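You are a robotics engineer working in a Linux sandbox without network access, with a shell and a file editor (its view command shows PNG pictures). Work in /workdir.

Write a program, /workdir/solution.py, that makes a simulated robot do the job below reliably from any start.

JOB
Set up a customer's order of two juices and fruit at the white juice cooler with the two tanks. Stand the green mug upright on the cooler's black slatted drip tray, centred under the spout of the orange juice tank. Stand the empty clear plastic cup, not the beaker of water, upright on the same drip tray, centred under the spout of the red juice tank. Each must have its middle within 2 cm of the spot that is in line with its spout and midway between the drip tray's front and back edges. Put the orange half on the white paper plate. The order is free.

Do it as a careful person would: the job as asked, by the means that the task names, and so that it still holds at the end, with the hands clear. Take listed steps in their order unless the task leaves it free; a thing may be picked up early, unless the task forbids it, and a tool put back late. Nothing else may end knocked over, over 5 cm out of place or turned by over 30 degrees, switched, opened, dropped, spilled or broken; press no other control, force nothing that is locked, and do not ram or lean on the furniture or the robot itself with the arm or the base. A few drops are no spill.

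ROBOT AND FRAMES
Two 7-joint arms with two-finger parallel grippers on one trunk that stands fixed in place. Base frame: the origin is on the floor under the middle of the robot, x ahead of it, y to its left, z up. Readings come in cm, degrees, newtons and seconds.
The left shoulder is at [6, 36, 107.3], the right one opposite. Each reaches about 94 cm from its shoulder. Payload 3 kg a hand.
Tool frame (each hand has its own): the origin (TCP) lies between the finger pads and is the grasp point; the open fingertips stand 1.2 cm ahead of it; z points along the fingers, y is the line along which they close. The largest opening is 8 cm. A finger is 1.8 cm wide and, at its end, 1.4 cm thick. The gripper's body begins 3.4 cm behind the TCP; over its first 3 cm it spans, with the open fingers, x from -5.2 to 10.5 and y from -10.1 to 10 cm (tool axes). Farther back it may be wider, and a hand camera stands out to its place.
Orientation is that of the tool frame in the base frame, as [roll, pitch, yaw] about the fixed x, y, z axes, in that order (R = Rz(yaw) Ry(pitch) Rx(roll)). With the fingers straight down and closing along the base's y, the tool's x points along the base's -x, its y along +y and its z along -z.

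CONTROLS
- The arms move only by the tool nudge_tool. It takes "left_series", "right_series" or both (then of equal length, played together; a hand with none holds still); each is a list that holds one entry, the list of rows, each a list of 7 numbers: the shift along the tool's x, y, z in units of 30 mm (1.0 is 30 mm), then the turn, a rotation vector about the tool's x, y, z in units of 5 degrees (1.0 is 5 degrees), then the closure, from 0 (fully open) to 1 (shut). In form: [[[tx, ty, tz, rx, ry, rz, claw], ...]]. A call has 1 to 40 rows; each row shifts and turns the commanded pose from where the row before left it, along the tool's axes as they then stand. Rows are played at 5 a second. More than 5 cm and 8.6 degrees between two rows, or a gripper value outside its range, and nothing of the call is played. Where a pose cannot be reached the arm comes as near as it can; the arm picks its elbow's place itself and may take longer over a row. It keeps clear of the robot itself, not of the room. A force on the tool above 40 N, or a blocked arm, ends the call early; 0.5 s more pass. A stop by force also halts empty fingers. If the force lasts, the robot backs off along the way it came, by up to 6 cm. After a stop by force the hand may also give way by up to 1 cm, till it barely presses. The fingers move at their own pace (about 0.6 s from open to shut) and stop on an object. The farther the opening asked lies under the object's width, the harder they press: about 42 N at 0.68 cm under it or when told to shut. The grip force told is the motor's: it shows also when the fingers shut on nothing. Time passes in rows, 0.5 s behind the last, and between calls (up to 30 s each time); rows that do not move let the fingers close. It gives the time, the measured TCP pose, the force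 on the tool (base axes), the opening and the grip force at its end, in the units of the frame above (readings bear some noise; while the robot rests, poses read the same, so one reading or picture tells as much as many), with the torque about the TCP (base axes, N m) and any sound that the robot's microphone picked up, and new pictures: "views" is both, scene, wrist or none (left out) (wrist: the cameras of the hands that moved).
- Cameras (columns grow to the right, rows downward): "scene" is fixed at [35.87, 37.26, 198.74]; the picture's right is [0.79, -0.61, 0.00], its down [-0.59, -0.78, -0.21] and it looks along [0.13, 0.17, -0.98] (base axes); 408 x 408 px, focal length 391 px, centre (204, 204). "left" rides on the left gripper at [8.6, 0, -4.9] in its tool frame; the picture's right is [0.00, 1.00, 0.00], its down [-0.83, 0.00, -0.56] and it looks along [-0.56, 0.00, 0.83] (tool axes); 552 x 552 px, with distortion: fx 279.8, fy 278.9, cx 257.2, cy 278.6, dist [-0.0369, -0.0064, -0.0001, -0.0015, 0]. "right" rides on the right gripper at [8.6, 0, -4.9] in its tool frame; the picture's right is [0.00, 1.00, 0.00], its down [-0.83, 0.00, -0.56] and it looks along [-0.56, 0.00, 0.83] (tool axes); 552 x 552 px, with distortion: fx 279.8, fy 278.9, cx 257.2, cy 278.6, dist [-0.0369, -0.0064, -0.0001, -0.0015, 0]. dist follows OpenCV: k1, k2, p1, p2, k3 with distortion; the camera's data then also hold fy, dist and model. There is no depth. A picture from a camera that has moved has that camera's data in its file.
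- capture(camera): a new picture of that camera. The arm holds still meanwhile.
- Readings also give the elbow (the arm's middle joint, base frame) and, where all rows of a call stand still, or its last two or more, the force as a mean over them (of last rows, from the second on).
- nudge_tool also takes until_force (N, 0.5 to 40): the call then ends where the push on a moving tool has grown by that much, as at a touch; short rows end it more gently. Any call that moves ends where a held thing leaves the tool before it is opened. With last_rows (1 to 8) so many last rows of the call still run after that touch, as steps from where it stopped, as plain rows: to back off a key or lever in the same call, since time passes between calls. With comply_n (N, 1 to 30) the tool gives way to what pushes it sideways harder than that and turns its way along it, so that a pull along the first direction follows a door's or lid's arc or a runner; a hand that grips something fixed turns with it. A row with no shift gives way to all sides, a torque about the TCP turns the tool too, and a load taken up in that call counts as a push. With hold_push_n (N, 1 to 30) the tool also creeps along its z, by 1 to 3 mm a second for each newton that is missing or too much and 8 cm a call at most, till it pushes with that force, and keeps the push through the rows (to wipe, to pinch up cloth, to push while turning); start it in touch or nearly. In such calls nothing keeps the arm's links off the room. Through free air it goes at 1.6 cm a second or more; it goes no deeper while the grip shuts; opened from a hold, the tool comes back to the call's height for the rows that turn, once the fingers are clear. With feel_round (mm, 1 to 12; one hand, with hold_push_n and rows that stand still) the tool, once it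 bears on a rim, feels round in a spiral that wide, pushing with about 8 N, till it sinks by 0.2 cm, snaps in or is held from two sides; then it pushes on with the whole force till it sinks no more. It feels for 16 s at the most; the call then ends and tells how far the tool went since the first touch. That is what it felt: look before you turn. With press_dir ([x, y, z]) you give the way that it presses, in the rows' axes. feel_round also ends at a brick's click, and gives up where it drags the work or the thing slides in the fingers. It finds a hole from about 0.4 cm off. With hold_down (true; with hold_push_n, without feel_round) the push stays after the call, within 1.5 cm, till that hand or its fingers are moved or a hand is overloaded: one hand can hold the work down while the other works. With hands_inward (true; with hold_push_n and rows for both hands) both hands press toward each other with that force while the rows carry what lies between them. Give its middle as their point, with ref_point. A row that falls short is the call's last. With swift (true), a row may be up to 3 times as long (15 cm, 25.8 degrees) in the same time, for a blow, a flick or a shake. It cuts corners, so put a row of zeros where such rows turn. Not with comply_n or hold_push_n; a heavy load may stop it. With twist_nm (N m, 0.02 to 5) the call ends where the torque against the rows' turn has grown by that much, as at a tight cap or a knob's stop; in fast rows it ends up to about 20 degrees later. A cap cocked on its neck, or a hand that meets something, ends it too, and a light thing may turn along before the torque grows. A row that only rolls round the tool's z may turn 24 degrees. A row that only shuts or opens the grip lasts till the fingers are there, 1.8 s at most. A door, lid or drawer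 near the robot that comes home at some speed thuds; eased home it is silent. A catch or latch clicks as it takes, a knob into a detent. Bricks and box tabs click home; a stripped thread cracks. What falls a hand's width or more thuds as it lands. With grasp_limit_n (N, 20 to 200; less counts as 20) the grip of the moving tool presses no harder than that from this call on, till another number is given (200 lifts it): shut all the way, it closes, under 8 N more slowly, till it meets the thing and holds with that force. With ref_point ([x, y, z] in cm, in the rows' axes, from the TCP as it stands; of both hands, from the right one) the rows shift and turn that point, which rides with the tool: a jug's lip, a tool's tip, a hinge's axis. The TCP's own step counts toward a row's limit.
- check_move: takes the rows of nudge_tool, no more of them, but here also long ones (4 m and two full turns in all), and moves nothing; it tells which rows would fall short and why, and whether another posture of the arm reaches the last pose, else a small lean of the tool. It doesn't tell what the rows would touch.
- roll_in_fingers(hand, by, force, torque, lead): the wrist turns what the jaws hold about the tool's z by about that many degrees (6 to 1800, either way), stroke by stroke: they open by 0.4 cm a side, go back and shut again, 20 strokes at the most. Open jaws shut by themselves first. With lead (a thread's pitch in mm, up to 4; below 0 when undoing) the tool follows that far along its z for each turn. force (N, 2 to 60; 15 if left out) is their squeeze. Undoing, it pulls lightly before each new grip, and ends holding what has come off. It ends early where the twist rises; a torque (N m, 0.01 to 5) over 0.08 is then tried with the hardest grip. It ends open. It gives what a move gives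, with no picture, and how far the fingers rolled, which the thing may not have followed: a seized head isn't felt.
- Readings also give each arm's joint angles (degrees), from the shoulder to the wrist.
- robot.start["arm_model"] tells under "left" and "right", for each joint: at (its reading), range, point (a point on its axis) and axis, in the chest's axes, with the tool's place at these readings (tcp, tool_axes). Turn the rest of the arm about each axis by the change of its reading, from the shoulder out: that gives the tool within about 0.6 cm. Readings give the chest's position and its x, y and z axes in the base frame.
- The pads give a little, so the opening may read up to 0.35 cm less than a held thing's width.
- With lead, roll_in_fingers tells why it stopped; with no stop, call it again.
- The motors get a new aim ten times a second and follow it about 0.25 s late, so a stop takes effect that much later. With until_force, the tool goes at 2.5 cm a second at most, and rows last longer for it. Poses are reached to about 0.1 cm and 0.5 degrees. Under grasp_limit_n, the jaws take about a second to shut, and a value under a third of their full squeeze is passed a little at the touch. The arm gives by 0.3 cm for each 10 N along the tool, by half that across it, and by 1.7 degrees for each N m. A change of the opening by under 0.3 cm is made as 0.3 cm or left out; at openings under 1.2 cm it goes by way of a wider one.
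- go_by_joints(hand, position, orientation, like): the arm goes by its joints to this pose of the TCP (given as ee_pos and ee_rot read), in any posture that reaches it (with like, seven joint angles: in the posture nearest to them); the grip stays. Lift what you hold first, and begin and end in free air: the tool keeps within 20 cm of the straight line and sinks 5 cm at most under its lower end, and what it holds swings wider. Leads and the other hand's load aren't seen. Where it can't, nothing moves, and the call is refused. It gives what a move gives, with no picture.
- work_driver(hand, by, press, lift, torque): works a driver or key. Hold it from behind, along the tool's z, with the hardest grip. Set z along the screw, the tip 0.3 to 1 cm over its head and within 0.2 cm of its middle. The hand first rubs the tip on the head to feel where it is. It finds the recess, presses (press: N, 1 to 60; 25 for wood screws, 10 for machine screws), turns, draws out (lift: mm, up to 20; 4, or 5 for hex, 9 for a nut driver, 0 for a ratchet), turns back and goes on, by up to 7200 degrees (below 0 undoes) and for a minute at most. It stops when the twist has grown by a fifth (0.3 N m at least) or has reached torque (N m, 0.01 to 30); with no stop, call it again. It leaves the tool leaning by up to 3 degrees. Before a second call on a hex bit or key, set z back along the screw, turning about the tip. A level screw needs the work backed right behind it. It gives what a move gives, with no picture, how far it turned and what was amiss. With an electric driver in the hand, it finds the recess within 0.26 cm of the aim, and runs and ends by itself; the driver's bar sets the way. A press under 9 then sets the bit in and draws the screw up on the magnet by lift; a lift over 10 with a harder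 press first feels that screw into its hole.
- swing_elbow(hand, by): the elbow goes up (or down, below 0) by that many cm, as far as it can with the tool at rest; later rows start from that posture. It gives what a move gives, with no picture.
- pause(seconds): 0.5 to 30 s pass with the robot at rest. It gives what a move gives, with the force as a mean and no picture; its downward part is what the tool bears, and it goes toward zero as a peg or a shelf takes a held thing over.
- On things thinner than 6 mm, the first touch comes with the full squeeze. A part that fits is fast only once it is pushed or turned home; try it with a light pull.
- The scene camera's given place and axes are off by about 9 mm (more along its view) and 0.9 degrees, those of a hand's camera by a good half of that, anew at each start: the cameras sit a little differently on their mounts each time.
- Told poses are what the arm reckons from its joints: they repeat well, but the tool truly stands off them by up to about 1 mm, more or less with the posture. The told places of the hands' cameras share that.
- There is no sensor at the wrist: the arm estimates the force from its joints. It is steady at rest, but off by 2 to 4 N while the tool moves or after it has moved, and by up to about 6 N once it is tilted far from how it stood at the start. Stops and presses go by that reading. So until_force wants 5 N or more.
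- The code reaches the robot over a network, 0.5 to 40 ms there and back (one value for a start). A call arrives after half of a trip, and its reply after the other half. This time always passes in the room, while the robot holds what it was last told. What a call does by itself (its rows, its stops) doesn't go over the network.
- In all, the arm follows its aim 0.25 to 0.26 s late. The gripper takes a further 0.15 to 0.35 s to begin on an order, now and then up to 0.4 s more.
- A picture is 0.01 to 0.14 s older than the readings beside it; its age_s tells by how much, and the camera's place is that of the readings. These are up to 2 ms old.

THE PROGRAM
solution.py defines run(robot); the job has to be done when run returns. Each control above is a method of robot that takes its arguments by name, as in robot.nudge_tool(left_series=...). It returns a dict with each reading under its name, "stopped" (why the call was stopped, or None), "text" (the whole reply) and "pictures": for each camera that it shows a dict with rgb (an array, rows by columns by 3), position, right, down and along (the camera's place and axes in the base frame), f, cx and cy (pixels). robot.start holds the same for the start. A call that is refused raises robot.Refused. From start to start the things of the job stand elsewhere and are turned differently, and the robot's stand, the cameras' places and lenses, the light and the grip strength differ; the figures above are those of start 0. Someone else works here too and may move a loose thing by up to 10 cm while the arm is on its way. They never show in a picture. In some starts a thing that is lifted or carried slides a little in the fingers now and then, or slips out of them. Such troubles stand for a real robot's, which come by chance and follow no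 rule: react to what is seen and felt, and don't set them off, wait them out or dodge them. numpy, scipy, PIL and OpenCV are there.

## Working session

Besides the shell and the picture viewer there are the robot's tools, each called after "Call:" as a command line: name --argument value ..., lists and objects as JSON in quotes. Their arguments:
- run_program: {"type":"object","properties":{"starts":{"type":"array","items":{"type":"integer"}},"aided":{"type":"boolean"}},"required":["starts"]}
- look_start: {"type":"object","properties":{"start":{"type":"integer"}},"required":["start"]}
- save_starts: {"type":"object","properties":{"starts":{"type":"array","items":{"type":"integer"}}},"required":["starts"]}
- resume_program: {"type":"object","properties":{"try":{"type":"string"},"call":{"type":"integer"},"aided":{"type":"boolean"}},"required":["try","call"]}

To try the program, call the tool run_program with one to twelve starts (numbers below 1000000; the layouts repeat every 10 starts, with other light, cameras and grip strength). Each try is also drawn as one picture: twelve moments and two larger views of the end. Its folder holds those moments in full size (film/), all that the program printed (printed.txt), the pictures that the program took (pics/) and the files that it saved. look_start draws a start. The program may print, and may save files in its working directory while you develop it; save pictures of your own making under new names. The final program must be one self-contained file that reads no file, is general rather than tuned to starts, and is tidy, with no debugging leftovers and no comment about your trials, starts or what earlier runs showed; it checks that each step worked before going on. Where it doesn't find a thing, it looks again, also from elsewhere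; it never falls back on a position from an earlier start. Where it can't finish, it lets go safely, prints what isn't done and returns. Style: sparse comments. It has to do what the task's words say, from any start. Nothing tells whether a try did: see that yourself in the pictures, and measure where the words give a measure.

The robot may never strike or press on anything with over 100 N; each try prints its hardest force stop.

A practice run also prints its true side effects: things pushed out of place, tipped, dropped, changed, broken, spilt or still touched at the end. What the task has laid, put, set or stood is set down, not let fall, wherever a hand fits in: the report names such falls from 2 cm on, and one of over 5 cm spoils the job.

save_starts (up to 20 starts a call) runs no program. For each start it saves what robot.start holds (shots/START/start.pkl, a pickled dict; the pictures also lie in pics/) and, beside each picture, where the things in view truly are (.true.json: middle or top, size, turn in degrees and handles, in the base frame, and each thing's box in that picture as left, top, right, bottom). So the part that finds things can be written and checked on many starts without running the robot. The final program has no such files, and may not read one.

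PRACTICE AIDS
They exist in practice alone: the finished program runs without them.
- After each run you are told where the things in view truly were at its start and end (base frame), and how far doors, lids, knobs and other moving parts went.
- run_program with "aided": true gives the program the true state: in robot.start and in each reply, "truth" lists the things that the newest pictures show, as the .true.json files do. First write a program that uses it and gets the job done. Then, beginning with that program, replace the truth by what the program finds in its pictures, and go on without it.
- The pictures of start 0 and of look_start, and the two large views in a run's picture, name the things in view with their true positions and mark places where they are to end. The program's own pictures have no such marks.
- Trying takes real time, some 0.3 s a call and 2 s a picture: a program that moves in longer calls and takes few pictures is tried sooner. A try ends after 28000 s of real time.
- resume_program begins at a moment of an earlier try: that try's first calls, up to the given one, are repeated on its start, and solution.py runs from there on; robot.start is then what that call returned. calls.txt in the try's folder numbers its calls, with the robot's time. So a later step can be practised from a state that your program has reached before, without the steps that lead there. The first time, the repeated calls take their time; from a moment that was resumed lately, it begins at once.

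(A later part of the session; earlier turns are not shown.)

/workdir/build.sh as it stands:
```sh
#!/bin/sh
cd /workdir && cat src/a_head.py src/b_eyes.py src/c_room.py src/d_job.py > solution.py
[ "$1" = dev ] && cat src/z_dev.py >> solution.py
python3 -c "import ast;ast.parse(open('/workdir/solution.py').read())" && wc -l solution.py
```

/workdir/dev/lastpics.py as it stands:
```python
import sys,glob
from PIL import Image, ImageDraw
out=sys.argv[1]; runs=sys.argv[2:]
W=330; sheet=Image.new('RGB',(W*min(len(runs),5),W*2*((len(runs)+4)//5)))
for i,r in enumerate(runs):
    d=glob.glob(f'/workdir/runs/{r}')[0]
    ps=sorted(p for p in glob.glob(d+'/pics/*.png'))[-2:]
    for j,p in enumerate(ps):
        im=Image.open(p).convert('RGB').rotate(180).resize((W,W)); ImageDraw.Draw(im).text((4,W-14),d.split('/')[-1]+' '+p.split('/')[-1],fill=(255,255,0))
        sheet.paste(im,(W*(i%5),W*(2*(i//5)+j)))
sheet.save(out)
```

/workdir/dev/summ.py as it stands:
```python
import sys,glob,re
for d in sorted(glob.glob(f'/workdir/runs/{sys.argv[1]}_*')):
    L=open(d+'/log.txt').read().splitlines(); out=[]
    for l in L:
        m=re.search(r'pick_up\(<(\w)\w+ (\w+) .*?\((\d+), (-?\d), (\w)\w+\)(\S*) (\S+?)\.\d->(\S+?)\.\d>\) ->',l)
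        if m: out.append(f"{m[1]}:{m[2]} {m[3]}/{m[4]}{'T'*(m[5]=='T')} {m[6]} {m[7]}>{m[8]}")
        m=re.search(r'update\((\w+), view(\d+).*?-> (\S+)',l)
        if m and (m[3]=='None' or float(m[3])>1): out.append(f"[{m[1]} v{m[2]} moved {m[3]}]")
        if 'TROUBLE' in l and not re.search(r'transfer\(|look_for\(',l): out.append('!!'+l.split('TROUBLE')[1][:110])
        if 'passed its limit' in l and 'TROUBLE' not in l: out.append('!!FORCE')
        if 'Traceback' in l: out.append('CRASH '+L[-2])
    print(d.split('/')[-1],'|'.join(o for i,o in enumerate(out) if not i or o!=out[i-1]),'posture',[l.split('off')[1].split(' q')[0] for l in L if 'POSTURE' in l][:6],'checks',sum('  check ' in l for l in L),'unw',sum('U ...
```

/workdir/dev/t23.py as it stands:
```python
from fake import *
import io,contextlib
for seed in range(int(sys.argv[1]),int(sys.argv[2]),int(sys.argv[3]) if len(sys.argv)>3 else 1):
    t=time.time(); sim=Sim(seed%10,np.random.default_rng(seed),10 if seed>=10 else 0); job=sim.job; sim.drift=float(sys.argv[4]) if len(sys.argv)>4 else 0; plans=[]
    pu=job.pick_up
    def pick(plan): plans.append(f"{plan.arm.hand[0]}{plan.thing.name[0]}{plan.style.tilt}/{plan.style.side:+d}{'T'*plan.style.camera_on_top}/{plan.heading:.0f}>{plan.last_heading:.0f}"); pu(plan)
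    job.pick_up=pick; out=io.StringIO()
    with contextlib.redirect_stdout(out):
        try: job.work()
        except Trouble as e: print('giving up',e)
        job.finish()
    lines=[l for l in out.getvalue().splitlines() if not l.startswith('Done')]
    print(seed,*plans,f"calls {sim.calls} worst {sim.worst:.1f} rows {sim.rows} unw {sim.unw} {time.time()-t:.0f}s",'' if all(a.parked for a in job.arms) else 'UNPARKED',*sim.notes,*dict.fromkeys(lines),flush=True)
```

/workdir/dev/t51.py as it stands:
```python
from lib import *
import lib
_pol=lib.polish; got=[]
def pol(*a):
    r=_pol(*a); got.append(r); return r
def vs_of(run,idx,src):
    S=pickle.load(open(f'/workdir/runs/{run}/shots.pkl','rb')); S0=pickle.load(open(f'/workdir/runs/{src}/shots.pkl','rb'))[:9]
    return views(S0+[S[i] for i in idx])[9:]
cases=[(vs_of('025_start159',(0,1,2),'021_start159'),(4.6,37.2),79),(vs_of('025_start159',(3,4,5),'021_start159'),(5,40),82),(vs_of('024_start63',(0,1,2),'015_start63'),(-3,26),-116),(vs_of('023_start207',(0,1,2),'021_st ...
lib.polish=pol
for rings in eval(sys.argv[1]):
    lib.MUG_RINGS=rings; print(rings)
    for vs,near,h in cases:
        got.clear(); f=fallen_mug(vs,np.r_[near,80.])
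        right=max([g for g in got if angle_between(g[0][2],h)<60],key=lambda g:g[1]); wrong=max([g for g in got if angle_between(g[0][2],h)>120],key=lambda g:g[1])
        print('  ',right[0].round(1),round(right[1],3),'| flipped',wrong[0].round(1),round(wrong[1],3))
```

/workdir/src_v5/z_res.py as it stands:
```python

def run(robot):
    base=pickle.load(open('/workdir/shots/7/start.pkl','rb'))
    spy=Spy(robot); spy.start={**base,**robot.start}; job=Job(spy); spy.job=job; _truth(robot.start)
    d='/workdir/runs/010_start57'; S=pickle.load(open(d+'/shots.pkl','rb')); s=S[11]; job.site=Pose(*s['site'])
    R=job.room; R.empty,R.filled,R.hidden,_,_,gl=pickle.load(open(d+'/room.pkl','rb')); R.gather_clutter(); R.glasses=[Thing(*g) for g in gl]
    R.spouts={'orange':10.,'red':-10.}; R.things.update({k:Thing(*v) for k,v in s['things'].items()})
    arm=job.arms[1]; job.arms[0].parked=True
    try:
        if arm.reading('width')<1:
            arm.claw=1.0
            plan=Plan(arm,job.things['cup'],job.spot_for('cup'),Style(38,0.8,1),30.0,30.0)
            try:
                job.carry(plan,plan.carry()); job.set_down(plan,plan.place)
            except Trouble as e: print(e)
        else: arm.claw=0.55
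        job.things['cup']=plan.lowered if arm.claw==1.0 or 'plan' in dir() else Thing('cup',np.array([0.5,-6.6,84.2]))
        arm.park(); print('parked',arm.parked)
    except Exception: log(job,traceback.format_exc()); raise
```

```bash
cd /workdir; sed -i 's/^MUG_RINGS = .*/MUG_RINGS = ((3.2, 0.0), (3.7, 0.4), (3.9, 9.5))/' src/a_head.py; cd dev; OMP_NUM_THREADS=1 python3 t51.py "[((3.2, 0.0), (3.7, 0.4), (3.9, 9.5))]"; cd ..; ./build.sh dev; cat src/z_res.py >> solution.py
```

```text
((3.2, 0.0), (3.7, 0.4), (3.9, 9.5))
   [ 4.7 37.4 80.1 89.9] 1.128 | flipped [  4.7  37.5 -98.5  90. ] 1.083
   [ 5.4 40.1 81.1 90. ] 1.133 | flipped [  5.3  40.2 -97.4  90. ] 1.092
   [  -2.9   26.1 -115.4   89.9] 1.141 | flipped [-2.9 26.1 64.4 90. ] 1.118
   [ -2.6  27.2 -74.7  42.7] 1.176 | flipped [ -2.3  28.4 138.   89.9] 0.897
1676 solution.py
```

Call:
resume_program --try "021_start159" --call 53

```text
start 159: the program ran to its end; ended at 195 s after 55 calls; force stops 0; side effects: none; picture: runs/026_start159/film.png
truly, at the start (base frame, cm): mug middle [68.8, 29.1, 84.7], turned -90.0 degrees; left juice cooler drip tray top [66.5, -12.0, 84.2], turned -90.0 degrees; clear drink cup middle [68.7, 3.1, 84.8], turned 11.0 degrees; right juice cooler drip tray top [66.5, -32.0, 84.2], turned -90.0 degrees; orange half middle [90.5, 45.5, 81.7], turned -124.0 degrees; paper plate middle [75.1, 48.6, 80.9], turned -88.0 degrees; left juice cooler paddle middle [70.6, -12.0, 103.6], turned to -0.0 degrees (shut 0.0, open 22.0); right juice cooler paddle middle [70.6, -32.0, 103.6], turned to -0.0 degrees (shut 0.0, open 22.0)
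truly, at the end (base frame, cm): mug middle [67.4, -12.4, 88.9], turned -84.0 degrees; left juice cooler drip tray top [66.5, -12.0, 84.2], turned -90.0 degrees; clear drink cup middle [66.5, -32.1, 89.0], turned 40.0 degrees; right juice cooler drip tray top [66.5, -32.0, 84.2], turned -90.0 degrees; orange half middle [90.5, 45.5, 81.7], turned -124.0 degrees; paper plate middle [75.1, 48.6, 80.9], turned -88.0 degrees
truly, parts that move: left juice cooler paddle turns from 0 (shut) to 22 (open) degrees: -0 at the start, -0 to -0 on the way, -0 at the end; right juice cooler paddle turns from 0 (shut) to 22 (open) degrees: -0 at the start, -0 to -0 on the way, -0 at the end; kettle switch turns from 0 (shut) to 14 (open) degrees: 0 at the start, 0 to 0 on the way, 0 at the end; bun steamer power switch turns from -24 (shut) to 24 (open) degrees: -24 at the start, -24 to -24 on the way, -24 at the end; kettle lid turns from 0 (shut) to 82 (open) degrees: -0 at the start, -0 to -0 on the way, -0 at the end
None
Standing the fallen mug up.
Done: the cup is under the red juice's spout.
Done: the mug is under the orange juice's spout.
Not done: the orange is not on the plate.
```

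```bash
cd /workdir; grep -v "rows ->" runs/026_start159/log.txt | cut -c1-170 | sed -n 7,20p; ./build.sh dev; cd dev; export OMP_NUM_THREADS=1; timeout 550 python3 t23.py 0 5 > /tmp/a0 2>&1 & timeout 550 python3 t23.py 5 10 > /tmp/a1 2>&1; wait; cat /tmp/a0 /tmp/a1 | cut -c1-200 | grep -v "^Done"
```

```text
[120/96]   choose_righting([ 4.7 37.3 81.4 89.5]) -> (<R left (2, 1) [ 1.8 40.9 84.7] z [-0.27 -0.78 -0.56] -> [ 1.8 39.3 87.9]>, (P[ -2.2  43.6 103. ], P[ 3.9 47.9 92.7]
[150/162]   lower -> 0.06
[153/171]   stand_up(<R left (2, 1) [ 1.8 40.9 84.7] z [-0.27 -0.78 -0.56] -> [ 1.8 39.3 87.9]>, (P[ -2.2  43.6 103. ], P[ 3.9 47.9 92.7])) -> None
[156/180]     look([ 4.7 37.3 83. ], 0, (10, 25, 0), 28) -> view3
[156/180]     update(mug, view3) -> 0.08 now [ 4.63 37.32 80.  ] h -100.0 miss 28.03
[156/180]   look_for(mug) -> None
[156/180] look_for(mug) -> None
[156/183]     choose(mug) -> (<left mug [ 4.6 37.3 80. ] h -100.0 (30, 1, False) 15.0->30.0>, (P[  0.3  38.7 101.1], P[ 1.8 40.2 98.9]))
[159/192]     update(mug, view4) -> 0.39 now [ 4.24 37.25 80.  ] h -100.0 miss 27.90
[163/202]   approach(mug) -> <left mug [ 4.2 37.3 80. ] h -100.0 (30, 1, False) 15.0->30.0>
[167/212]   pick_up(<left mug [ 4.2 37.3 80. ] h -100.0 (30, 1, False) 15.0->30.0>) -> None
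[179/247]   carry(<left mug [ 4.2 37.3 80. ] h -100.0 (30, 1, False) 15.0->30.0>, [19]) -> None
[182/257]   lower -> 1.28
[186/265]   let_go(<left mug [ 4.2 37.3 80. ] h -100.0 (30, 1, False) 15.0->30.0>) -> None
1676 solution.py
0 lc30/+1/0>15 lm30/+1/30>30 lo0/+0/8>0 calls 57 worst 7.1 rows 381 unw 8 8s  far unwind far unwind far unwind far unwind far unwind far unwind
1 rc38/-1/-30>-30 rm30/+1/30>30 lo25/+0T/8>0 calls 61 worst 7.7 rows 472 unw 11 11s  far unwind far unwind far unwind far unwind far unwind far unwind far unwind
2 lc30/+1/15>15 lm30/+1/15>30 lo18/+0/0>0 calls 55 worst 7.7 rows 386 unw 8 7s  far unwind far unwind far unwind far unwind far unwind far unwind
3 rc30/+1/15>15 lm30/+1/0>15 lo25/+0T/-8>-8 calls 64 worst 8.2 rows 486 unw 14 8s  far unwind far unwind far unwind far unwind far unwind far unwind far unwind far unwind far unwind far unwind
4 rc30/+1/-30>15 lm38/-1/-75>-45 lo25/+0T/-30>-30 calls 66 worst 8.4 rows 472 unw 13 11s  far unwind far unwind far unwind far unwind far unwind far unwind far unwind far unwind far unwind
5 rc30/+1/15>15 lm30/+1/15>30 lo46/+0T/-30>-22 calls 64 worst 5.3 rows 466 unw 5 9s 
6 rc38/-1/-75>-30 lm30/+1/15>30 lo18/+0/0>0 calls 62 worst 4.7 rows 449 unw 6 16s  far unwind far unwind
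7 rc38/-1/-30>-30 lm30/+1/15>30 lo0/+0/22>22 calls 63 worst 7.9 rows 424 unw 4 18s 
8 rc30/-1/-15>-15 lm30/+1/15>15 lo0/+0/0>0 calls 60 worst 7.8 rows 428 unw 10 8s  far unwind far unwind far unwind far unwind far unwind far unwind far unwind
9 rc30/+1/-15>15 lm30/+1/30>30 lo25/+0T/30>0 calls 62 worst 6.8 rows 459 unw 13 8s  far unwind far unwind far unwind far unwind far unwind far unwind far unwind
```

Call:
run_program --starts '[210,211,212,213,214,215,216,217,218,219,221,224]'

```text
start 210: the program ran to its end; ended at 186 s after 101 calls; force stops 0; side effects: none; picture: runs/027_start210/film.png
truly, at the start (base frame, cm): mug middle [53.8, 70.5, 84.7], turned -45.0 degrees; left juice cooler drip tray top [62.6, 45.6, 84.2], turned -45.0 degrees; clear drink cup middle [52.2, 55.2, 84.8], turned 37.0 degrees; right juice cooler drip tray top [76.7, 31.5, 84.2], turned -45.0 degrees; orange half middle [40.9, 103.0, 81.7], turned -91.0 degrees; paper plate middle [25.7, 87.3, 80.9], turned -85.0 degrees; left juice cooler paddle middle [65.4, 48.5, 103.6], turned to -0.0 degrees (shut 0.0, open 22.0)
truly, at the end (base frame, cm): mug middle [63.3, 45.5, 88.9], turned -28.0 degrees; left juice cooler drip tray top [62.6, 45.6, 84.2], turned -45.0 degrees; clear drink cup middle [76.9, 31.8, 89.0], turned 35.0 degrees; right juice cooler drip tray top [76.7, 31.5, 84.2], turned -45.0 degrees; paper plate middle [25.7, 87.3, 80.9], turned -85.0 degrees; left juice cooler paddle middle [65.4, 48.5, 103.6], turned to -0.0 degrees (shut 0.0, open 22.0)
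truly, parts that move: left juice cooler paddle turns from 0 (shut) to 22 (open) degrees: -0 at the start, -0 to -0 on the way, -0 at the end; right juice cooler paddle turns from 0 (shut) to 22 (open) degrees: -0 at the start, -0 to -0 on the way, -0 at the end; kettle lid turns from 0 (shut) to 82 (open) degrees: -0 at the start, -0 to -0 on the way, -0 at the end; kettle switch turns from 0 (shut) to 14 (open) degrees: 0 at the start, 0 to 0 on the way, 0 at the end; bun steamer power switch turns from -24 (shut) to 24 (open) degrees: -24 at the start, -24 to -24 on the way, -24 at the end; bun steamer door turns from 0 (shut) to 110 (open) degrees: 0 at the start, 0 to 0 on the way, 0 at the end; fourth cardboard box front flap turns from -90 (shut) to 60 (open) degrees: 6 at the start, 6 to 6 on the way, 6 at the end; fourth cardboard box right flap turns from -90 (shut) to 60 (open) degrees: 5 at the start, 5 to 5 on the way, 5 at the end
Done: the cup is under the red juice's spout.
Done: the mug is under the orange juice's spout.
Done: the orange is on the plate.

start 211: the program ran to its end; ended at 221 s after 112 calls; force stops 0; side effects: none; picture: runs/027_start211/film.png
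truly, at the start (base frame, cm): mug middle [57.0, 23.4, 84.7], turned -90.0 degrees; left juice cooler drip tray top [61.5, -22.0, 84.2], turned -90.0 degrees; clear drink cup middle [59.1, -0.7, 84.8], turned -81.0 degrees; right juice cooler drip tray top [61.5, -42.0, 84.2], turned -90.0 degrees; orange half middle [91.9, 34.5, 81.7], turned -134.0 degrees; paper plate middle [79.9, 15.7, 80.9], turned -12.0 degrees; left juice cooler paddle middle [65.6, -22.0, 103.6], turned to -0.0 degrees (shut 0.0, open 22.0); right juice cooler paddle middle [65.6, -42.0, 103.6], turned to -0.0 degrees (shut 0.0, open 22.0); teaspoon middle [86.0, -2.0, 80.7], turned -180.0 degrees
truly, at the end (base frame, cm): mug middle [61.7, -22.7, 88.9], turned -92.0 degrees; left juice cooler drip tray top [61.5, -22.0, 84.2], turned -90.0 degrees; clear drink cup middle [61.7, -42.0, 89.0], turned -112.0 degrees; right juice cooler drip tray top [61.5, -42.0, 84.2], turned -90.0 degrees; orange half middle [79.1, 15.5, 82.1], turned -145.0 degrees; paper plate middle [79.9, 15.7, 80.9], turned -12.0 degrees; right juice cooler paddle middle [65.6, -42.0, 103.6], turned to -0.0 degrees (shut 0.0, open 22.0)
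truly, parts that move: left juice cooler paddle turns from 0 (shut) to 22 (open) degrees: -0 at the start, -0 to -0 on the way, -0 at the end; right juice cooler paddle turns from 0 (shut) to 22 (open) degrees: -0 at the start, -0 to -0 on the way, -0 at the end; kettle switch turns from 0 (shut) to 14 (open) degrees: 0 at the start, 0 to 0 on the way, 0 at the end; kettle lid turns from 0 (shut) to 82 (open) degrees: -0 at the start, -0 to -0 on the way, -0 at the end; bun steamer power switch turns from -24 (shut) to 24 (open) degrees: -24 at the start, -24 to -24 on the way, -24 at the end; bun steamer door turns from 0 (shut) to 110 (open) degrees: 0 at the start, 0 to 0 on the way, 0 at the end
Done: the cup is under the red juice's spout.
Done: the mug is under the orange juice's spout.
Done: the orange is on the plate.

start 212: the program ran to its end; ended at 204 s after 115 calls; force stops 0; side effects: none; picture: runs/027_start212/film.png
truly, at the start (base frame, cm): mug middle [49.1, 71.9, 84.7], turned -45.0 degrees; left juice cooler drip tray top [62.6, 45.6, 84.2], turned -45.0 degrees; clear drink cup middle [49.5, 52.2, 84.8], turned 43.0 degrees; right juice cooler drip tray top [76.7, 31.5, 84.2], turned -45.0 degrees; orange half middle [42.3, 103.5, 81.7], turned 167.0 degrees; paper plate middle [18.5, 94.9, 80.9], turned 88.0 degrees; left juice cooler paddle middle [65.4, 48.5, 103.6], turned to -0.0 degrees (shut 0.0, open 22.0); right juice cooler paddle middle [79.6, 34.3, 103.6], turned to -0.0 degrees (shut 0.0, open 22.0)
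truly, at the end (base frame, cm): mug middle [63.4, 45.3, 88.9], turned -34.0 degrees; left juice cooler drip tray top [62.6, 45.6, 84.2], turned -45.0 degrees; clear drink cup middle [76.9, 31.6, 89.0], turned 44.0 degrees; right juice cooler drip tray top [76.7, 31.5, 84.2], turned -45.0 degrees; orange half middle [18.5, 94.9, 82.1], turned 168.0 degrees; paper plate middle [18.5, 94.9, 80.9], turned 88.0 degrees; left juice cooler paddle middle [65.4, 48.5, 103.6], turned to -0.0 degrees (shut 0.0, open 22.0)
truly, parts that move: left juice cooler paddle turns from 0 (shut) to 22 (open) degrees: -0 at the start, -0 to -0 on the way, -0 at the end; right juice cooler paddle turns from 0 (shut) to 22 (open) degrees: -0 at the start, -0 to -0 on the way, -0 at the end; kettle lid turns from 0 (shut) to 82 (open) degrees: -0 at the start, -0 to -0 on the way, -0 at the end; kettle switch turns from 0 (shut) to 14 (open) degrees: 0 at the start, 0 to 0 on the way, 0 at the end; bun steamer power switch turns from -24 (shut) to 24 (open) degrees: -24 at the start, -24 to -24 on the way, -24 at the end; bun steamer door turns from 0 (shut) to 110 (open) degrees: 0 at the start, 0 to 0 on the way, 0 at the end; fourth cardboard box front flap turns from -90 (shut) to 60 (open) degrees: 6 at the start, 6 to 6 on the way, 6 at the end; fourth cardboard box right flap turns from -90 (shut) to 60 (open) degrees: 5 at the start, 5 to 5 on the way, 5 at the end
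Looking again: the orange slipped out of the fingers.
Done: the cup is under the red juice's spout.
Done: the mug is under the orange juice's spout.
Done: the orange is on the plate.

start 213: the program ran to its end; ended at 216 s after 103 calls; force stops 0; side effects: none; picture: runs/027_start213/film.png
truly, at the start (base frame, cm): mug middle [83.6, 3.3, 84.7], turned -90.0 degrees; left juice cooler drip tray top [71.5, -17.0, 84.2], turned -90.0 degrees; clear drink cup middle [68.0, 12.1, 84.8], turned 11.0 degrees; right juice cooler drip tray top [71.5, -37.0, 84.2], turned -90.0 degrees; orange half middle [90.2, 16.2, 81.7], turned -12.0 degrees; paper plate middle [75.4, 43.8, 80.9], turned 73.0 degrees; left juice cooler paddle middle [75.6, -17.0, 103.6], turned to -0.0 degrees (shut 0.0, open 22.0); teaspoon middle [96.0, 3.0, 80.7], turned -180.0 degrees
truly, at the end (base frame, cm): mug middle [71.3, -17.9, 88.9], turned -81.0 degrees; left juice cooler drip tray top [71.5, -17.0, 84.2], turned -90.0 degrees; clear drink cup middle [71.7, -36.9, 89.0], turned 2.0 degrees; right juice cooler drip tray top [71.5, -37.0, 84.2], turned -90.0 degrees; orange half middle [75.2, 44.0, 82.1], turned -12.0 degrees; paper plate middle [75.4, 43.8, 80.9], turned 73.0 degrees
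truly, parts that move: left juice cooler paddle turns from 0 (shut) to 22 (open) degrees: -0 at the start, -0 to -0 on the way, -0 at the end; right juice cooler paddle turns from 0 (shut) to 22 (open) degrees: -0 at the start, -0 to -0 on the way, -0 at the end; kettle switch turns from 0 (shut) to 14 (open) degrees: 0 at the start, 0 to 0 on the way, 0 at the end; kettle lid turns from 0 (shut) to 82 (open) degrees: -0 at the start, -0 to -0 on the way, -0 at the end; bun steamer power switch turns from -24 (shut) to 24 (open) degrees: -24 at the start, -24 to -24 on the way, -24 at the end; bun steamer door turns from 0 (shut) to 110 (open) degrees: 0 at the start, 0 to 0 on the way, 0 at the end
Done: the cup is under the red juice's spout.
Done: the mug is under the orange juice's spout.
Done: the orange is on the plate.

start 214: the program ran to its end; ended at 255 s after 131 calls; force stops 0; side effects: none; picture: runs/027_start214/film.png
truly, at the start (base frame, cm): mug middle [67.5, -11.2, 84.7], turned -90.0 degrees; left juice cooler drip tray top [56.5, -27.0, 84.2], turned -90.0 degrees; clear drink cup middle [55.7, -10.6, 84.8], turned 88.0 degrees; right juice cooler drip tray top [56.5, -47.0, 84.2], turned -90.0 degrees; orange half middle [89.1, 18.7, 81.7], turned -17.0 degrees; paper plate middle [60.5, 14.3, 80.9], turned 173.0 degrees; left juice cooler paddle middle [60.5, -27.0, 103.6], turned to -0.0 degrees (shut 0.0, open 22.0); right juice cooler paddle middle [60.5, -47.0, 103.6], turned to -0.0 degrees (shut 0.0, open 22.0); kettle lid middle [97.1, 3.5, 101.5], turned to -0.0 degrees (shut 0.0, open 82.0); kettle switch middle [87.3, -1.7, 83.8], turned to 0.0 degrees (shut 0.0, open 14.0); teaspoon middle [81.0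, -7.0, 80.7], turned -180.0 degrees; kettle middle [97.0, 0.7, 91.4], turned -90.0 degrees; kettle base middle [97.0, 3.8, 81.1], turned -90.0 degrees
truly, at the end (base frame, cm): mug middle [56.8, -28.0, 88.9], turned -62.0 degrees; left juice cooler drip tray top [56.5, -27.0, 84.2], turned -90.0 degrees; clear drink cup middle [56.5, -47.1, 89.0], turned 85.0 degrees; right juice cooler drip tray top [56.5, -47.0, 84.2], turned -90.0 degrees; orange half middle [59.9, 14.3, 82.1], turned -14.0 degrees; paper plate middle [60.5, 14.3, 80.9], turned 173.0 degrees; right juice cooler paddle middle [60.5, -47.0, 103.6], turned to -0.0 degrees (shut 0.0, open 22.0); sponge middle [58.0, 65.0, 81.6]
truly, parts that move: left juice cooler paddle turns from 0 (shut) to 22 (open) degrees: -0 at the start, -0 to -0 on the way, -0 at the end; right juice cooler paddle turns from 0 (shut) to 22 (open) degrees: -0 at the start, -0 to -0 on the way, -0 at the end; kettle lid turns from 0 (shut) to 82 (open) degrees: -0 at the start, -0 to -0 on the way, -0 at the end; kettle switch turns from 0 (shut) to 14 (open) degrees: 0 at the start, 0 to 0 on the way, 0 at the end; bun steamer door turns from 0 (shut) to 110 (open) degrees: 0 at the start, 0 to 0 on the way, 0 at the end; bun steamer power switch turns from -24 (shut) to 24 (open) degrees: -24 at the start, -24 to -24 on the way, -24 at the end
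Looking again: the orange slipped out of the fingers.
Done: the cup is under the red juice's spout.
Done: the mug is under the orange juice's spout.
Done: the orange is on the plate.

start 215: the program ran to its end; ended at 214 s after 112 calls; force stops 0; side effects: none; picture: runs/027_start215/film.png
truly, at the start (base frame, cm): mug middle [59.8, 13.0, 84.7], turned -90.0 degrees; left juice cooler drip tray top [56.5, -17.0, 84.2], turned -90.0 degrees; clear drink cup middle [55.4, -2.0, 84.8], turned -103.0 degrees; right juice cooler drip tray top [56.5, -37.0, 84.2], turned -90.0 degrees; orange half middle [94.7, 28.6, 81.7], turned 113.0 degrees; paper plate middle [64.3, 47.7, 80.9], turned 129.0 degrees; left juice cooler paddle middle [60.5, -17.0, 103.6], turned to -0.0 degrees (shut 0.0, open 22.0); right juice cooler paddle middle [60.5, -37.0, 103.6], turned to -0.0 degrees (shut 0.0, open 22.0); kettle lid middle [97.1, 13.5, 101.5], turned to -0.0 degrees (shut 0.0, open 82.0); teaspoon middle [81.0, 3.0, 80.7], turned -180.0 degrees; kettle switch middle [87.3, 8.3, 83.8], turned to 0.0 degrees (shut 0.0, open 14.0); kettle middle [97.0, 10.7, 91.4], turned -90.0 degrees
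truly, at the end (base frame, cm): mug middle [56.8, -17.7, 88.9], turned -73.0 degrees; left juice cooler drip tray top [56.5, -17.0, 84.2], turned -90.0 degrees; clear drink cup middle [56.6, -37.0, 89.0], turned -106.0 degrees; right juice cooler drip tray top [56.5, -37.0, 84.2], turned -90.0 degrees; orange half middle [63.6, 48.1, 82.1], turned 113.0 degrees; paper plate middle [64.4, 47.7, 80.9], turned 130.0 degrees; right juice cooler paddle middle [60.5, -37.0, 103.6], turned to -0.0 degrees (shut 0.0, open 22.0)
truly, parts that move: left juice cooler paddle turns from 0 (shut) to 22 (open) degrees: -0 at the start, -0 to -0 on the way, -0 at the end; right juice cooler paddle turns from 0 (shut) to 22 (open) degrees: -0 at the start, -0 to -0 on the way, -0 at the end; kettle lid turns from 0 (shut) to 82 (open) degrees: -0 at the start, -0 to -0 on the way, -0 at the end; kettle switch turns from 0 (shut) to 14 (open) degrees: 0 at the start, 0 to 0 on the way, 0 at the end; bun steamer power switch turns from -24 (shut) to 24 (open) degrees: -24 at the start, -24 to -24 on the way, -24 at the end; bun steamer door turns from 0 (shut) to 110 (open) degrees: 0 at the start, 0 to 0 on the way, 0 at the end
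Done: the cup is under the red juice's spout.
Done: the mug is under the orange juice's spout.
Done: the orange is on the plate.

start 216: the program ran to its end; ended at 242 s after 118 calls; force stops 0; side effects: none; picture: runs/027_start216/film.png
truly, at the start (base frame, cm): mug middle [67.9, 17.1, 84.7], turned -90.0 degrees; left juice cooler drip tray top [56.5, -17.0, 84.2], turned -90.0 degrees; clear drink cup middle [64.8, 1.2, 84.8], turned -176.0 degrees; right juice cooler drip tray top [56.5, -37.0, 84.2], turned -90.0 degrees; orange half middle [83.4, 29.0, 81.7], turned -15.0 degrees; paper plate middle [60.9, 39.5, 80.9], turned 104.0 degrees; left juice cooler paddle middle [60.6, -17.0, 103.6], turned to -0.0 degrees (shut 0.0, open 22.0); right juice cooler paddle middle [60.6, -37.0, 103.6], turned to -0.0 degrees (shut 0.0, open 22.0)
truly, at the end (base frame, cm): mug middle [56.5, -17.9, 88.9], turned -89.0 degrees; left juice cooler drip tray top [56.5, -17.0, 84.2], turned -90.0 degrees; clear drink cup middle [56.4, -37.2, 89.0], turned -145.0 degrees; right juice cooler drip tray top [56.5, -37.0, 84.2], turned -90.0 degrees; orange half middle [60.8, 39.4, 82.1], turned -12.0 degrees; paper plate middle [60.9, 39.5, 80.9], turned 104.0 degrees; right juice cooler paddle middle [60.6, -37.0, 103.6], turned to -0.0 degrees (shut 0.0, open 22.0)
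truly, parts that move: left juice cooler paddle turns from 0 (shut) to 22 (open) degrees: -0 at the start, -0 to -0 on the way, -0 at the end; right juice cooler paddle turns from 0 (shut) to 22 (open) degrees: -0 at the start, -0 to -0 on the way, -0 at the end; kettle switch turns from 0 (shut) to 14 (open) degrees: 0 at the start, 0 to 0 on the way, 0 at the end; kettle lid turns from 0 (shut) to 82 (open) degrees: -0 at the start, -0 to -0 on the way, -0 at the end; bun steamer power switch turns from -24 (shut) to 24 (open) degrees: -24 at the start, -24 to -24 on the way, -24 at the end; bun steamer door turns from 0 (shut) to 110 (open) degrees: 0 at the start, 0 to 0 on the way, 0 at the end
Done: the cup is under the red juice's spout.
Done: the mug is under the orange juice's spout.
Done: the orange is on the plate.

start 217: the program ran to its end; ended at 219 s after 148 calls; force stops 0; side effects: none; picture: runs/027_start217/film.png
truly, at the start (base frame, cm): mug middle [42.1, 6.4, 84.7], turned -90.0 degrees; left juice cooler drip tray top [46.5, -27.0, 84.2], turned -90.0 degrees; clear drink cup middle [45.8, -11.7, 84.8], turned 173.0 degrees; right juice cooler drip tray top [46.5, -47.0, 84.2], turned -90.0 degrees; orange half middle [73.3, 24.0, 81.7], turned 27.0 degrees; paper plate middle [57.7, 41.7, 80.9], turned 98.0 degrees; left juice cooler paddle middle [50.6, -27.0, 103.6], turned to -0.0 degrees (shut 0.0, open 22.0); kettle lid middle [87.1, 3.5, 101.5], turned to -0.0 degrees (shut 0.0, open 82.0); right juice cooler paddle middle [50.6, -47.0, 103.6], turned to -0.0 degrees (shut 0.0, open 22.0); kettle middle [87.0, 0.7, 91.4], turned -90.0 degrees; kettle switch middle [77.3, -1.7, 83.8], turned to 0.0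 degrees (shut 0.0, open 14.0); water beaker middle [90.0, 32.0, 86.0], turned -90.0 degrees; kettle base middle [87.0, 3.8, 81.1], turned -90.0 degrees; teaspoon middle [71.0, -7.0, 80.7], turned -180.0 degrees
truly, at the end (base frame, cm): mug middle [46.8, -27.7, 88.9], turned -73.0 degrees; left juice cooler drip tray top [46.5, -27.0, 84.2], turned -90.0 degrees; clear drink cup middle [46.8, -47.1, 89.0], turned 173.0 degrees; right juice cooler drip tray top [46.5, -47.0, 84.2], turned -90.0 degrees; orange half middle [57.2, 41.8, 82.1], turned -19.0 degrees; paper plate middle [57.7, 41.7, 80.9], turned 98.0 degrees; right juice cooler paddle middle [50.6, -47.0, 103.6], turned to -0.0 degrees (shut 0.0, open 22.0); sponge middle [48.0, 65.0, 81.6]; bun steamer door middle [69.9, 69.3, 94.9], turned to 0.0 degrees (shut 0.0, open 110.0)
truly, parts that move: left juice cooler paddle turns from 0 (shut) to 22 (open) degrees: -0 at the start, -0 to -0 on the way, -0 at the end; kettle lid turns from 0 (shut) to 82 (open) degrees: -0 at the start, -0 to -0 on the way, -0 at the end; right juice cooler paddle turns from 0 (shut) to 22 (open) degrees: -0 at the start, -0 to -0 on the way, -0 at the end; kettle switch turns from 0 (shut) to 14 (open) degrees: 0 at the start, 0 to 0 on the way, 0 at the end; bun steamer door turns from 0 (shut) to 110 (open) degrees: 0 at the start, 0 to 0 on the way, 0 at the end; bun steamer power switch turns from -24 (shut) to 24 (open) degrees: -24 at the start, -24 to -24 on the way, -24 at the end
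Done: the cup is under the red juice's spout.
Done: the mug is under the orange juice's spout.
Done: the orange is on the plate.

start 218: the program ran to its end; ended at 203 s after 101 calls; force stops 0; side effects: none; picture: runs/027_start218/film.png
truly, at the start (base frame, cm): mug middle [83.7, 14.3, 84.7], turned -90.0 degrees; left juice cooler drip tray top [71.5, -12.0, 84.2], turned -90.0 degrees; clear drink cup middle [73.4, 14.9, 84.8], turned -84.0 degrees; right juice cooler drip tray top [71.5, -32.0, 84.2], turned -90.0 degrees; orange half middle [70.1, 31.4, 81.7], turned 32.0 degrees; paper plate middle [76.1, 51.9, 80.9], turned -48.0 degrees; left juice cooler paddle middle [75.5, -12.0, 103.6], turned to -0.0 degrees (shut 0.0, open 22.0); right juice cooler paddle middle [75.5, -32.0, 103.6], turned to -0.0 degrees (shut 0.0, open 22.0)
truly, at the end (base frame, cm): mug middle [71.8, -12.6, 88.9], turned -73.0 degrees; left juice cooler drip tray top [71.5, -12.0, 84.2], turned -90.0 degrees; clear drink cup middle [71.6, -32.1, 89.0], turned -96.0 degrees; right juice cooler drip tray top [71.5, -32.0, 84.2], turned -90.0 degrees; orange half middle [75.5, 52.2, 82.1], turned 32.0 degrees; paper plate middle [76.1, 51.9, 80.9], turned -48.0 degrees
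truly, parts that move: left juice cooler paddle turns from 0 (shut) to 22 (open) degrees: -0 at the start, -0 to -0 on the way, -0 at the end; right juice cooler paddle turns from 0 (shut) to 22 (open) degrees: -0 at the start, -0 to -0 on the way, -0 at the end; kettle switch turns from 0 (shut) to 14 (open) degrees: 0 at the start, 0 to 0 on the way, 0 at the end; kettle lid turns from 0 (shut) to 82 (open) degrees: -0 at the start, -0 to -0 on the way, -0 at the end; bun steamer power switch turns from -24 (shut) to 24 (open) degrees: -24 at the start, -24 to -24 on the way, -24 at the end; bun steamer door turns from 0 (shut) to 110 (open) degrees: 0 at the start, 0 to 0 on the way, 0 at the end
Done: the cup is under the red juice's spout.
Done: the mug is under the orange juice's spout.
Done: the orange is on the plate.

start 219: the program ran to its end; ended at 206 s after 114 calls; force stops 0; side effects: none; picture: runs/027_start219/film.png
truly, at the start (base frame, cm): mug middle [68.8, 29.1, 84.7], turned -90.0 degrees; left juice cooler drip tray top [66.5, -12.0, 84.2], turned -90.0 degrees; clear drink cup middle [68.7, 3.1, 84.8], turned 11.0 degrees; right juice cooler drip tray top [66.5, -32.0, 84.2], turned -90.0 degrees; orange half middle [90.5, 45.5, 81.7], turned -124.0 degrees; paper plate middle [75.1, 48.6, 80.9], turned -88.0 degrees; left juice cooler paddle middle [70.6, -12.0, 103.6], turned to -0.0 degrees (shut 0.0, open 22.0); right juice cooler paddle middle [70.6, -32.0, 103.6], turned to -0.0 degrees (shut 0.0, open 22.0)
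truly, at the end (base frame, cm): mug middle [66.5, -12.8, 88.9], turned -108.0 degrees; left juice cooler drip tray top [66.5, -12.0, 84.2], turned -90.0 degrees; clear drink cup middle [66.8, -32.4, 89.0], turned 56.0 degrees; right juice cooler drip tray top [66.5, -32.0, 84.2], turned -90.0 degrees; orange half middle [74.6, 48.7, 82.1], turned -154.0 degrees; paper plate middle [75.1, 48.6, 80.9], turned -88.0 degrees
truly, parts that move: left juice cooler paddle turns from 0 (shut) to 22 (open) degrees: -0 at the start, -0 to -0 on the way, -0 at the end; right juice cooler paddle turns from 0 (shut) to 22 (open) degrees: -0 at the start, -0 to -0 on the way, -0 at the end; kettle lid turns from 0 (shut) to 82 (open) degrees: -0 at the start, -0 to -0 on the way, -0 at the end; kettle switch turns from 0 (shut) to 14 (open) degrees: 0 at the start, 0 to 0 on the way, 0 at the end; bun steamer power switch turns from -24 (shut) to 24 (open) degrees: -24 at the start, -24 to -24 on the way, -24 at the end; bun steamer door turns from 0 (shut) to 110 (open) degrees: 0 at the start, 0 to 0 on the way, 0 at the end
Done: the cup is under the red juice's spout.
Done: the mug is under the orange juice's spout.
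Done: the orange is on the plate.

start 221: the program ran to its end; ended at 219 s after 103 calls; force stops 0; side effects: none; picture: runs/027_start221/film.png
truly, at the start (base frame, cm): mug middle [57.0, 23.4, 84.7], turned -90.0 degrees; left juice cooler drip tray top [61.5, -22.0, 84.2], turned -90.0 degrees; clear drink cup middle [59.1, -0.7, 84.8], turned -81.0 degrees; right juice cooler drip tray top [61.5, -42.0, 84.2], turned -90.0 degrees; orange half middle [91.9, 34.5, 81.7], turned -134.0 degrees; paper plate middle [79.9, 15.7, 80.9], turned -12.0 degrees; left juice cooler paddle middle [65.6, -22.0, 103.6], turned to -0.0 degrees (shut 0.0, open 22.0); right juice cooler paddle middle [65.6, -42.0, 103.6], turned to -0.0 degrees (shut 0.0, open 22.0)
truly, at the end (base frame, cm): mug middle [61.7, -22.7, 88.9], turned -85.0 degrees; left juice cooler drip tray top [61.5, -22.0, 84.2], turned -90.0 degrees; clear drink cup middle [61.8, -42.0, 89.0], turned -80.0 degrees; right juice cooler drip tray top [61.5, -42.0, 84.2], turned -90.0 degrees; orange half middle [79.7, 16.1, 82.1], turned -156.0 degrees; paper plate middle [79.9, 15.7, 80.9], turned -12.0 degrees; right juice cooler paddle middle [65.6, -42.0, 103.6], turned to -0.0 degrees (shut 0.0, open 22.0)
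truly, parts that move: left juice cooler paddle turns from 0 (shut) to 22 (open) degrees: -0 at the start, -0 to -0 on the way, -0 at the end; right juice cooler paddle turns from 0 (shut) to 22 (open) degrees: -0 at the start, -0 to -0 on the way, -0 at the end; kettle switch turns from 0 (shut) to 14 (open) degrees: 0 at the start, 0 to 0 on the way, 0 at the end; kettle lid turns from 0 (shut) to 82 (open) degrees: -0 at the start, -0 to -0 on the way, -0 at the end; bun steamer power switch turns from -24 (shut) to 24 (open) degrees: -24 at the start, -24 to -24 on the way, -24 at the end; bun steamer door turns from 0 (shut) to 110 (open) degrees: 0 at the start, 0 to 0 on the way, 0 at the end
Done: the cup is under the red juice's spout.
Done: the mug is under the orange juice's spout.
Done: the orange is on the plate.

start 224: the program ran to its end; ended at 232 s after 122 calls; force stops 0; side effects: none; picture: runs/027_start224/film.png
truly, at the start (base frame, cm): mug middle [67.5, -11.2, 84.7], turned -90.0 degrees; left juice cooler drip tray top [56.5, -27.0, 84.2], turned -90.0 degrees; clear drink cup middle [55.7, -10.6, 84.8], turned 88.0 degrees; right juice cooler drip tray top [56.5, -47.0, 84.2], turned -90.0 degrees; orange half middle [89.1, 18.7, 81.7], turned -17.0 degrees; paper plate middle [60.5, 14.3, 80.9], turned 173.0 degrees; left juice cooler paddle middle [60.5, -27.0, 103.6], turned to -0.0 degrees (shut 0.0, open 22.0); right juice cooler paddle middle [60.5, -47.0, 103.6], turned to -0.0 degrees (shut 0.0, open 22.0); kettle lid middle [97.1, 3.5, 101.5], turned to -0.0 degrees (shut 0.0, open 82.0); kettle switch middle [87.3, -1.7, 83.8], turned to 0.0 degrees (shut 0.0, open 14.0); teaspoon middle [81.0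, -7.0, 80.7], turned -180.0 degrees; kettle middle [97.0, 0.7, 91.4], turned -90.0 degrees
truly, at the end (base frame, cm): mug middle [56.7, -27.9, 88.9], turned -62.0 degrees; left juice cooler drip tray top [56.5, -27.0, 84.2], turned -90.0 degrees; clear drink cup middle [56.8, -47.0, 89.0], turned 85.0 degrees; right juice cooler drip tray top [56.5, -47.0, 84.2], turned -90.0 degrees; orange half middle [60.4, 13.8, 82.1], turned -17.0 degrees; paper plate middle [60.5, 14.3, 80.9], turned 173.0 degrees; right juice cooler paddle middle [60.5, -47.0, 103.6], turned to -0.0 degrees (shut 0.0, open 22.0)
truly, parts that move: left juice cooler paddle turns from 0 (shut) to 22 (open) degrees: -0 at the start, -0 to -0 on the way, -0 at the end; right juice cooler paddle turns from 0 (shut) to 22 (open) degrees: -0 at the start, -0 to -0 on the way, -0 at the end; kettle lid turns from 0 (shut) to 82 (open) degrees: -0 at the start, -0 to -0 on the way, -0 at the end; kettle switch turns from 0 (shut) to 14 (open) degrees: 0 at the start, 0 to 0 on the way, 0 at the end; bun steamer door turns from 0 (shut) to 110 (open) degrees: 0 at the start, 0 to 0 on the way, 0 at the end; bun steamer power switch turns from -24 (shut) to 24 (open) degrees: -24 at the start, -24 to -24 on the way, -24 at the end
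Done: the cup is under the red juice's spout.
Done: the mug is under the orange juice's spout.
Done: the orange is on the plate.
```

```bash
cd /workdir; python3 dev/summ.py 027 | cut -c1-220; grep -c "blocked\|NOROOM" runs/027_*/log.txt | tr '\n' ' '; grep -h "POSTURE" runs/027_*/log.txt | grep -o "gap [0-9.-]*" | sort -k2 -n | head -5 | tr '\n' ' '; python3 dev/lastpics.py /tmp/last.png 027_start210
```

```text
027_start210 [cup v10 moved 8.41]|l:cup 30/1  15>15|l:mug 30/1  15>30|l:orange 0/0  0>0 posture [] checks 0 unw 5 swing 0 noroom 0 [186/444] END cup 0.38 mug 1.14 orange 0.66
027_start211 r:cup 30/1  45>15|r:mug 30/1  30>30|l:orange 25/0T  15>7 posture [' 22 gap 19.2', ' 23 gap 22.0', ' 22 gap 11.7', ' 14 gap 30.8'] checks 0 unw 12 swing 0 noroom 0 [221/524] END cup 0.05 mug 1.26 orange 0.73
027_start212 l:cup 30/1  15>15|[mug v13 moved 6.25]|l:mug 30/1  30>30|l:orange 0/0  7>0|!! the orange slipped out of the fingers|[orange v19 moved 1.09]|l:orange 0/0  0>0 posture [] checks 0 unw 6 swing 0 noroom 0 [204/4
027_start213 r:cup 30/1  15>15|l:mug 30/1  0>15|l:orange 25/0T  -15>-15 posture [' 18 gap 9.8'] checks 0 unw 8 swing 0 noroom 0 [216/490] END cup 0.15 mug 1.06 orange 0.82
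027_start214 r:cup 38/1  15>15|l:mug 38/-1  -75>-45|l:orange 25/0T  -22>-22|!! the orange slipped out of the fingers|[orange v16 moved 1.29]|l:orange 0/0  0>0 posture [' 16 gap 15.7'] checks 0 unw 17 swing 0 noroom 0 [25
027_start215 r:cup 30/1  15>15|l:mug 30/1  15>30|l:orange 46/0T s1.3 -22>-22|[cup v21 moved 1.12] posture [] checks 0 unw 9 swing 0 noroom 0 [214/479] END cup 1.08 mug 1.37 orange 0.66
027_start216 r:cup 38/-1  -45>-15|[mug v13 moved 9.88]|l:mug 30/1  30>30|l:orange 18/0  0>0 posture [' 17 gap 11.1'] checks 0 unw 10 swing 0 noroom 0 [242/553] END cup 0.21 mug 1.04 orange 0.76
027_start217 r:cup 38/1  30>30|l:mug 30/1  15>30|l:orange 0/0  60>15 posture [' 98 gap 16.9'] checks 48 unw 6 swing 0 noroom 0 [219/534] END cup 0.25 mug 1.23 orange 0.51
027_start218 r:cup 30/-1  0>-15|l:mug 30/1  15>30|l:orange 0/0  0>0 posture [] checks 0 unw 10 swing 0 noroom 0 [203/437] END cup 0.12 mug 1.27 orange 0.52
027_start219 [cup v10 moved 6.16]|r:cup 30/-1  -60>-15|l:mug 30/1  45>30|l:orange 25/0T  30>0 posture [] checks 0 unw 4 swing 0 noroom 0 [206/495] END cup 0.04 mug 1.04 orange 1.09
027_start221 r:cup 38/-1  -30>-30|r:mug 30/1  30>30|l:orange 25/0T  22>0 posture [' 19 gap 11.2', ' 16 gap 31.9'] checks 0 unw 10 swing 0 noroom 0 [219/472] END cup 0.26 mug 0.99 orange 0.82
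027_start224 [cup v10 moved 9.75]|r:cup 30/1  15>15|l:mug 38/-1  -75>-45|l:orange 25/0T  -30>-30 posture [' 1 gap 1.5', ' 0 gap 1.5', ' 20 gap 17.4'] checks 0 unw 9 swing 0 noroom 0 [232/530] END cup 0.14 mug 1.35 orange
runs/027_start210/log.txt:0 runs/027_start211/log.txt:0 runs/027_start212/log.txt:0 runs/027_start213/log.txt:0 runs/027_start214/log.txt:0 runs/027_start215/log.txt:0 runs/027_start216/log.txt:0 runs/027_start217/log.txt:0 runs/027_start218/log.txt:0 runs/027_start219/log.txt:0 runs/027_start221/log.txt:0 runs/027_start224/log.txt:0 gap 1.5 gap 1.5 gap 9.8 gap 11.1 gap 11.2 
```

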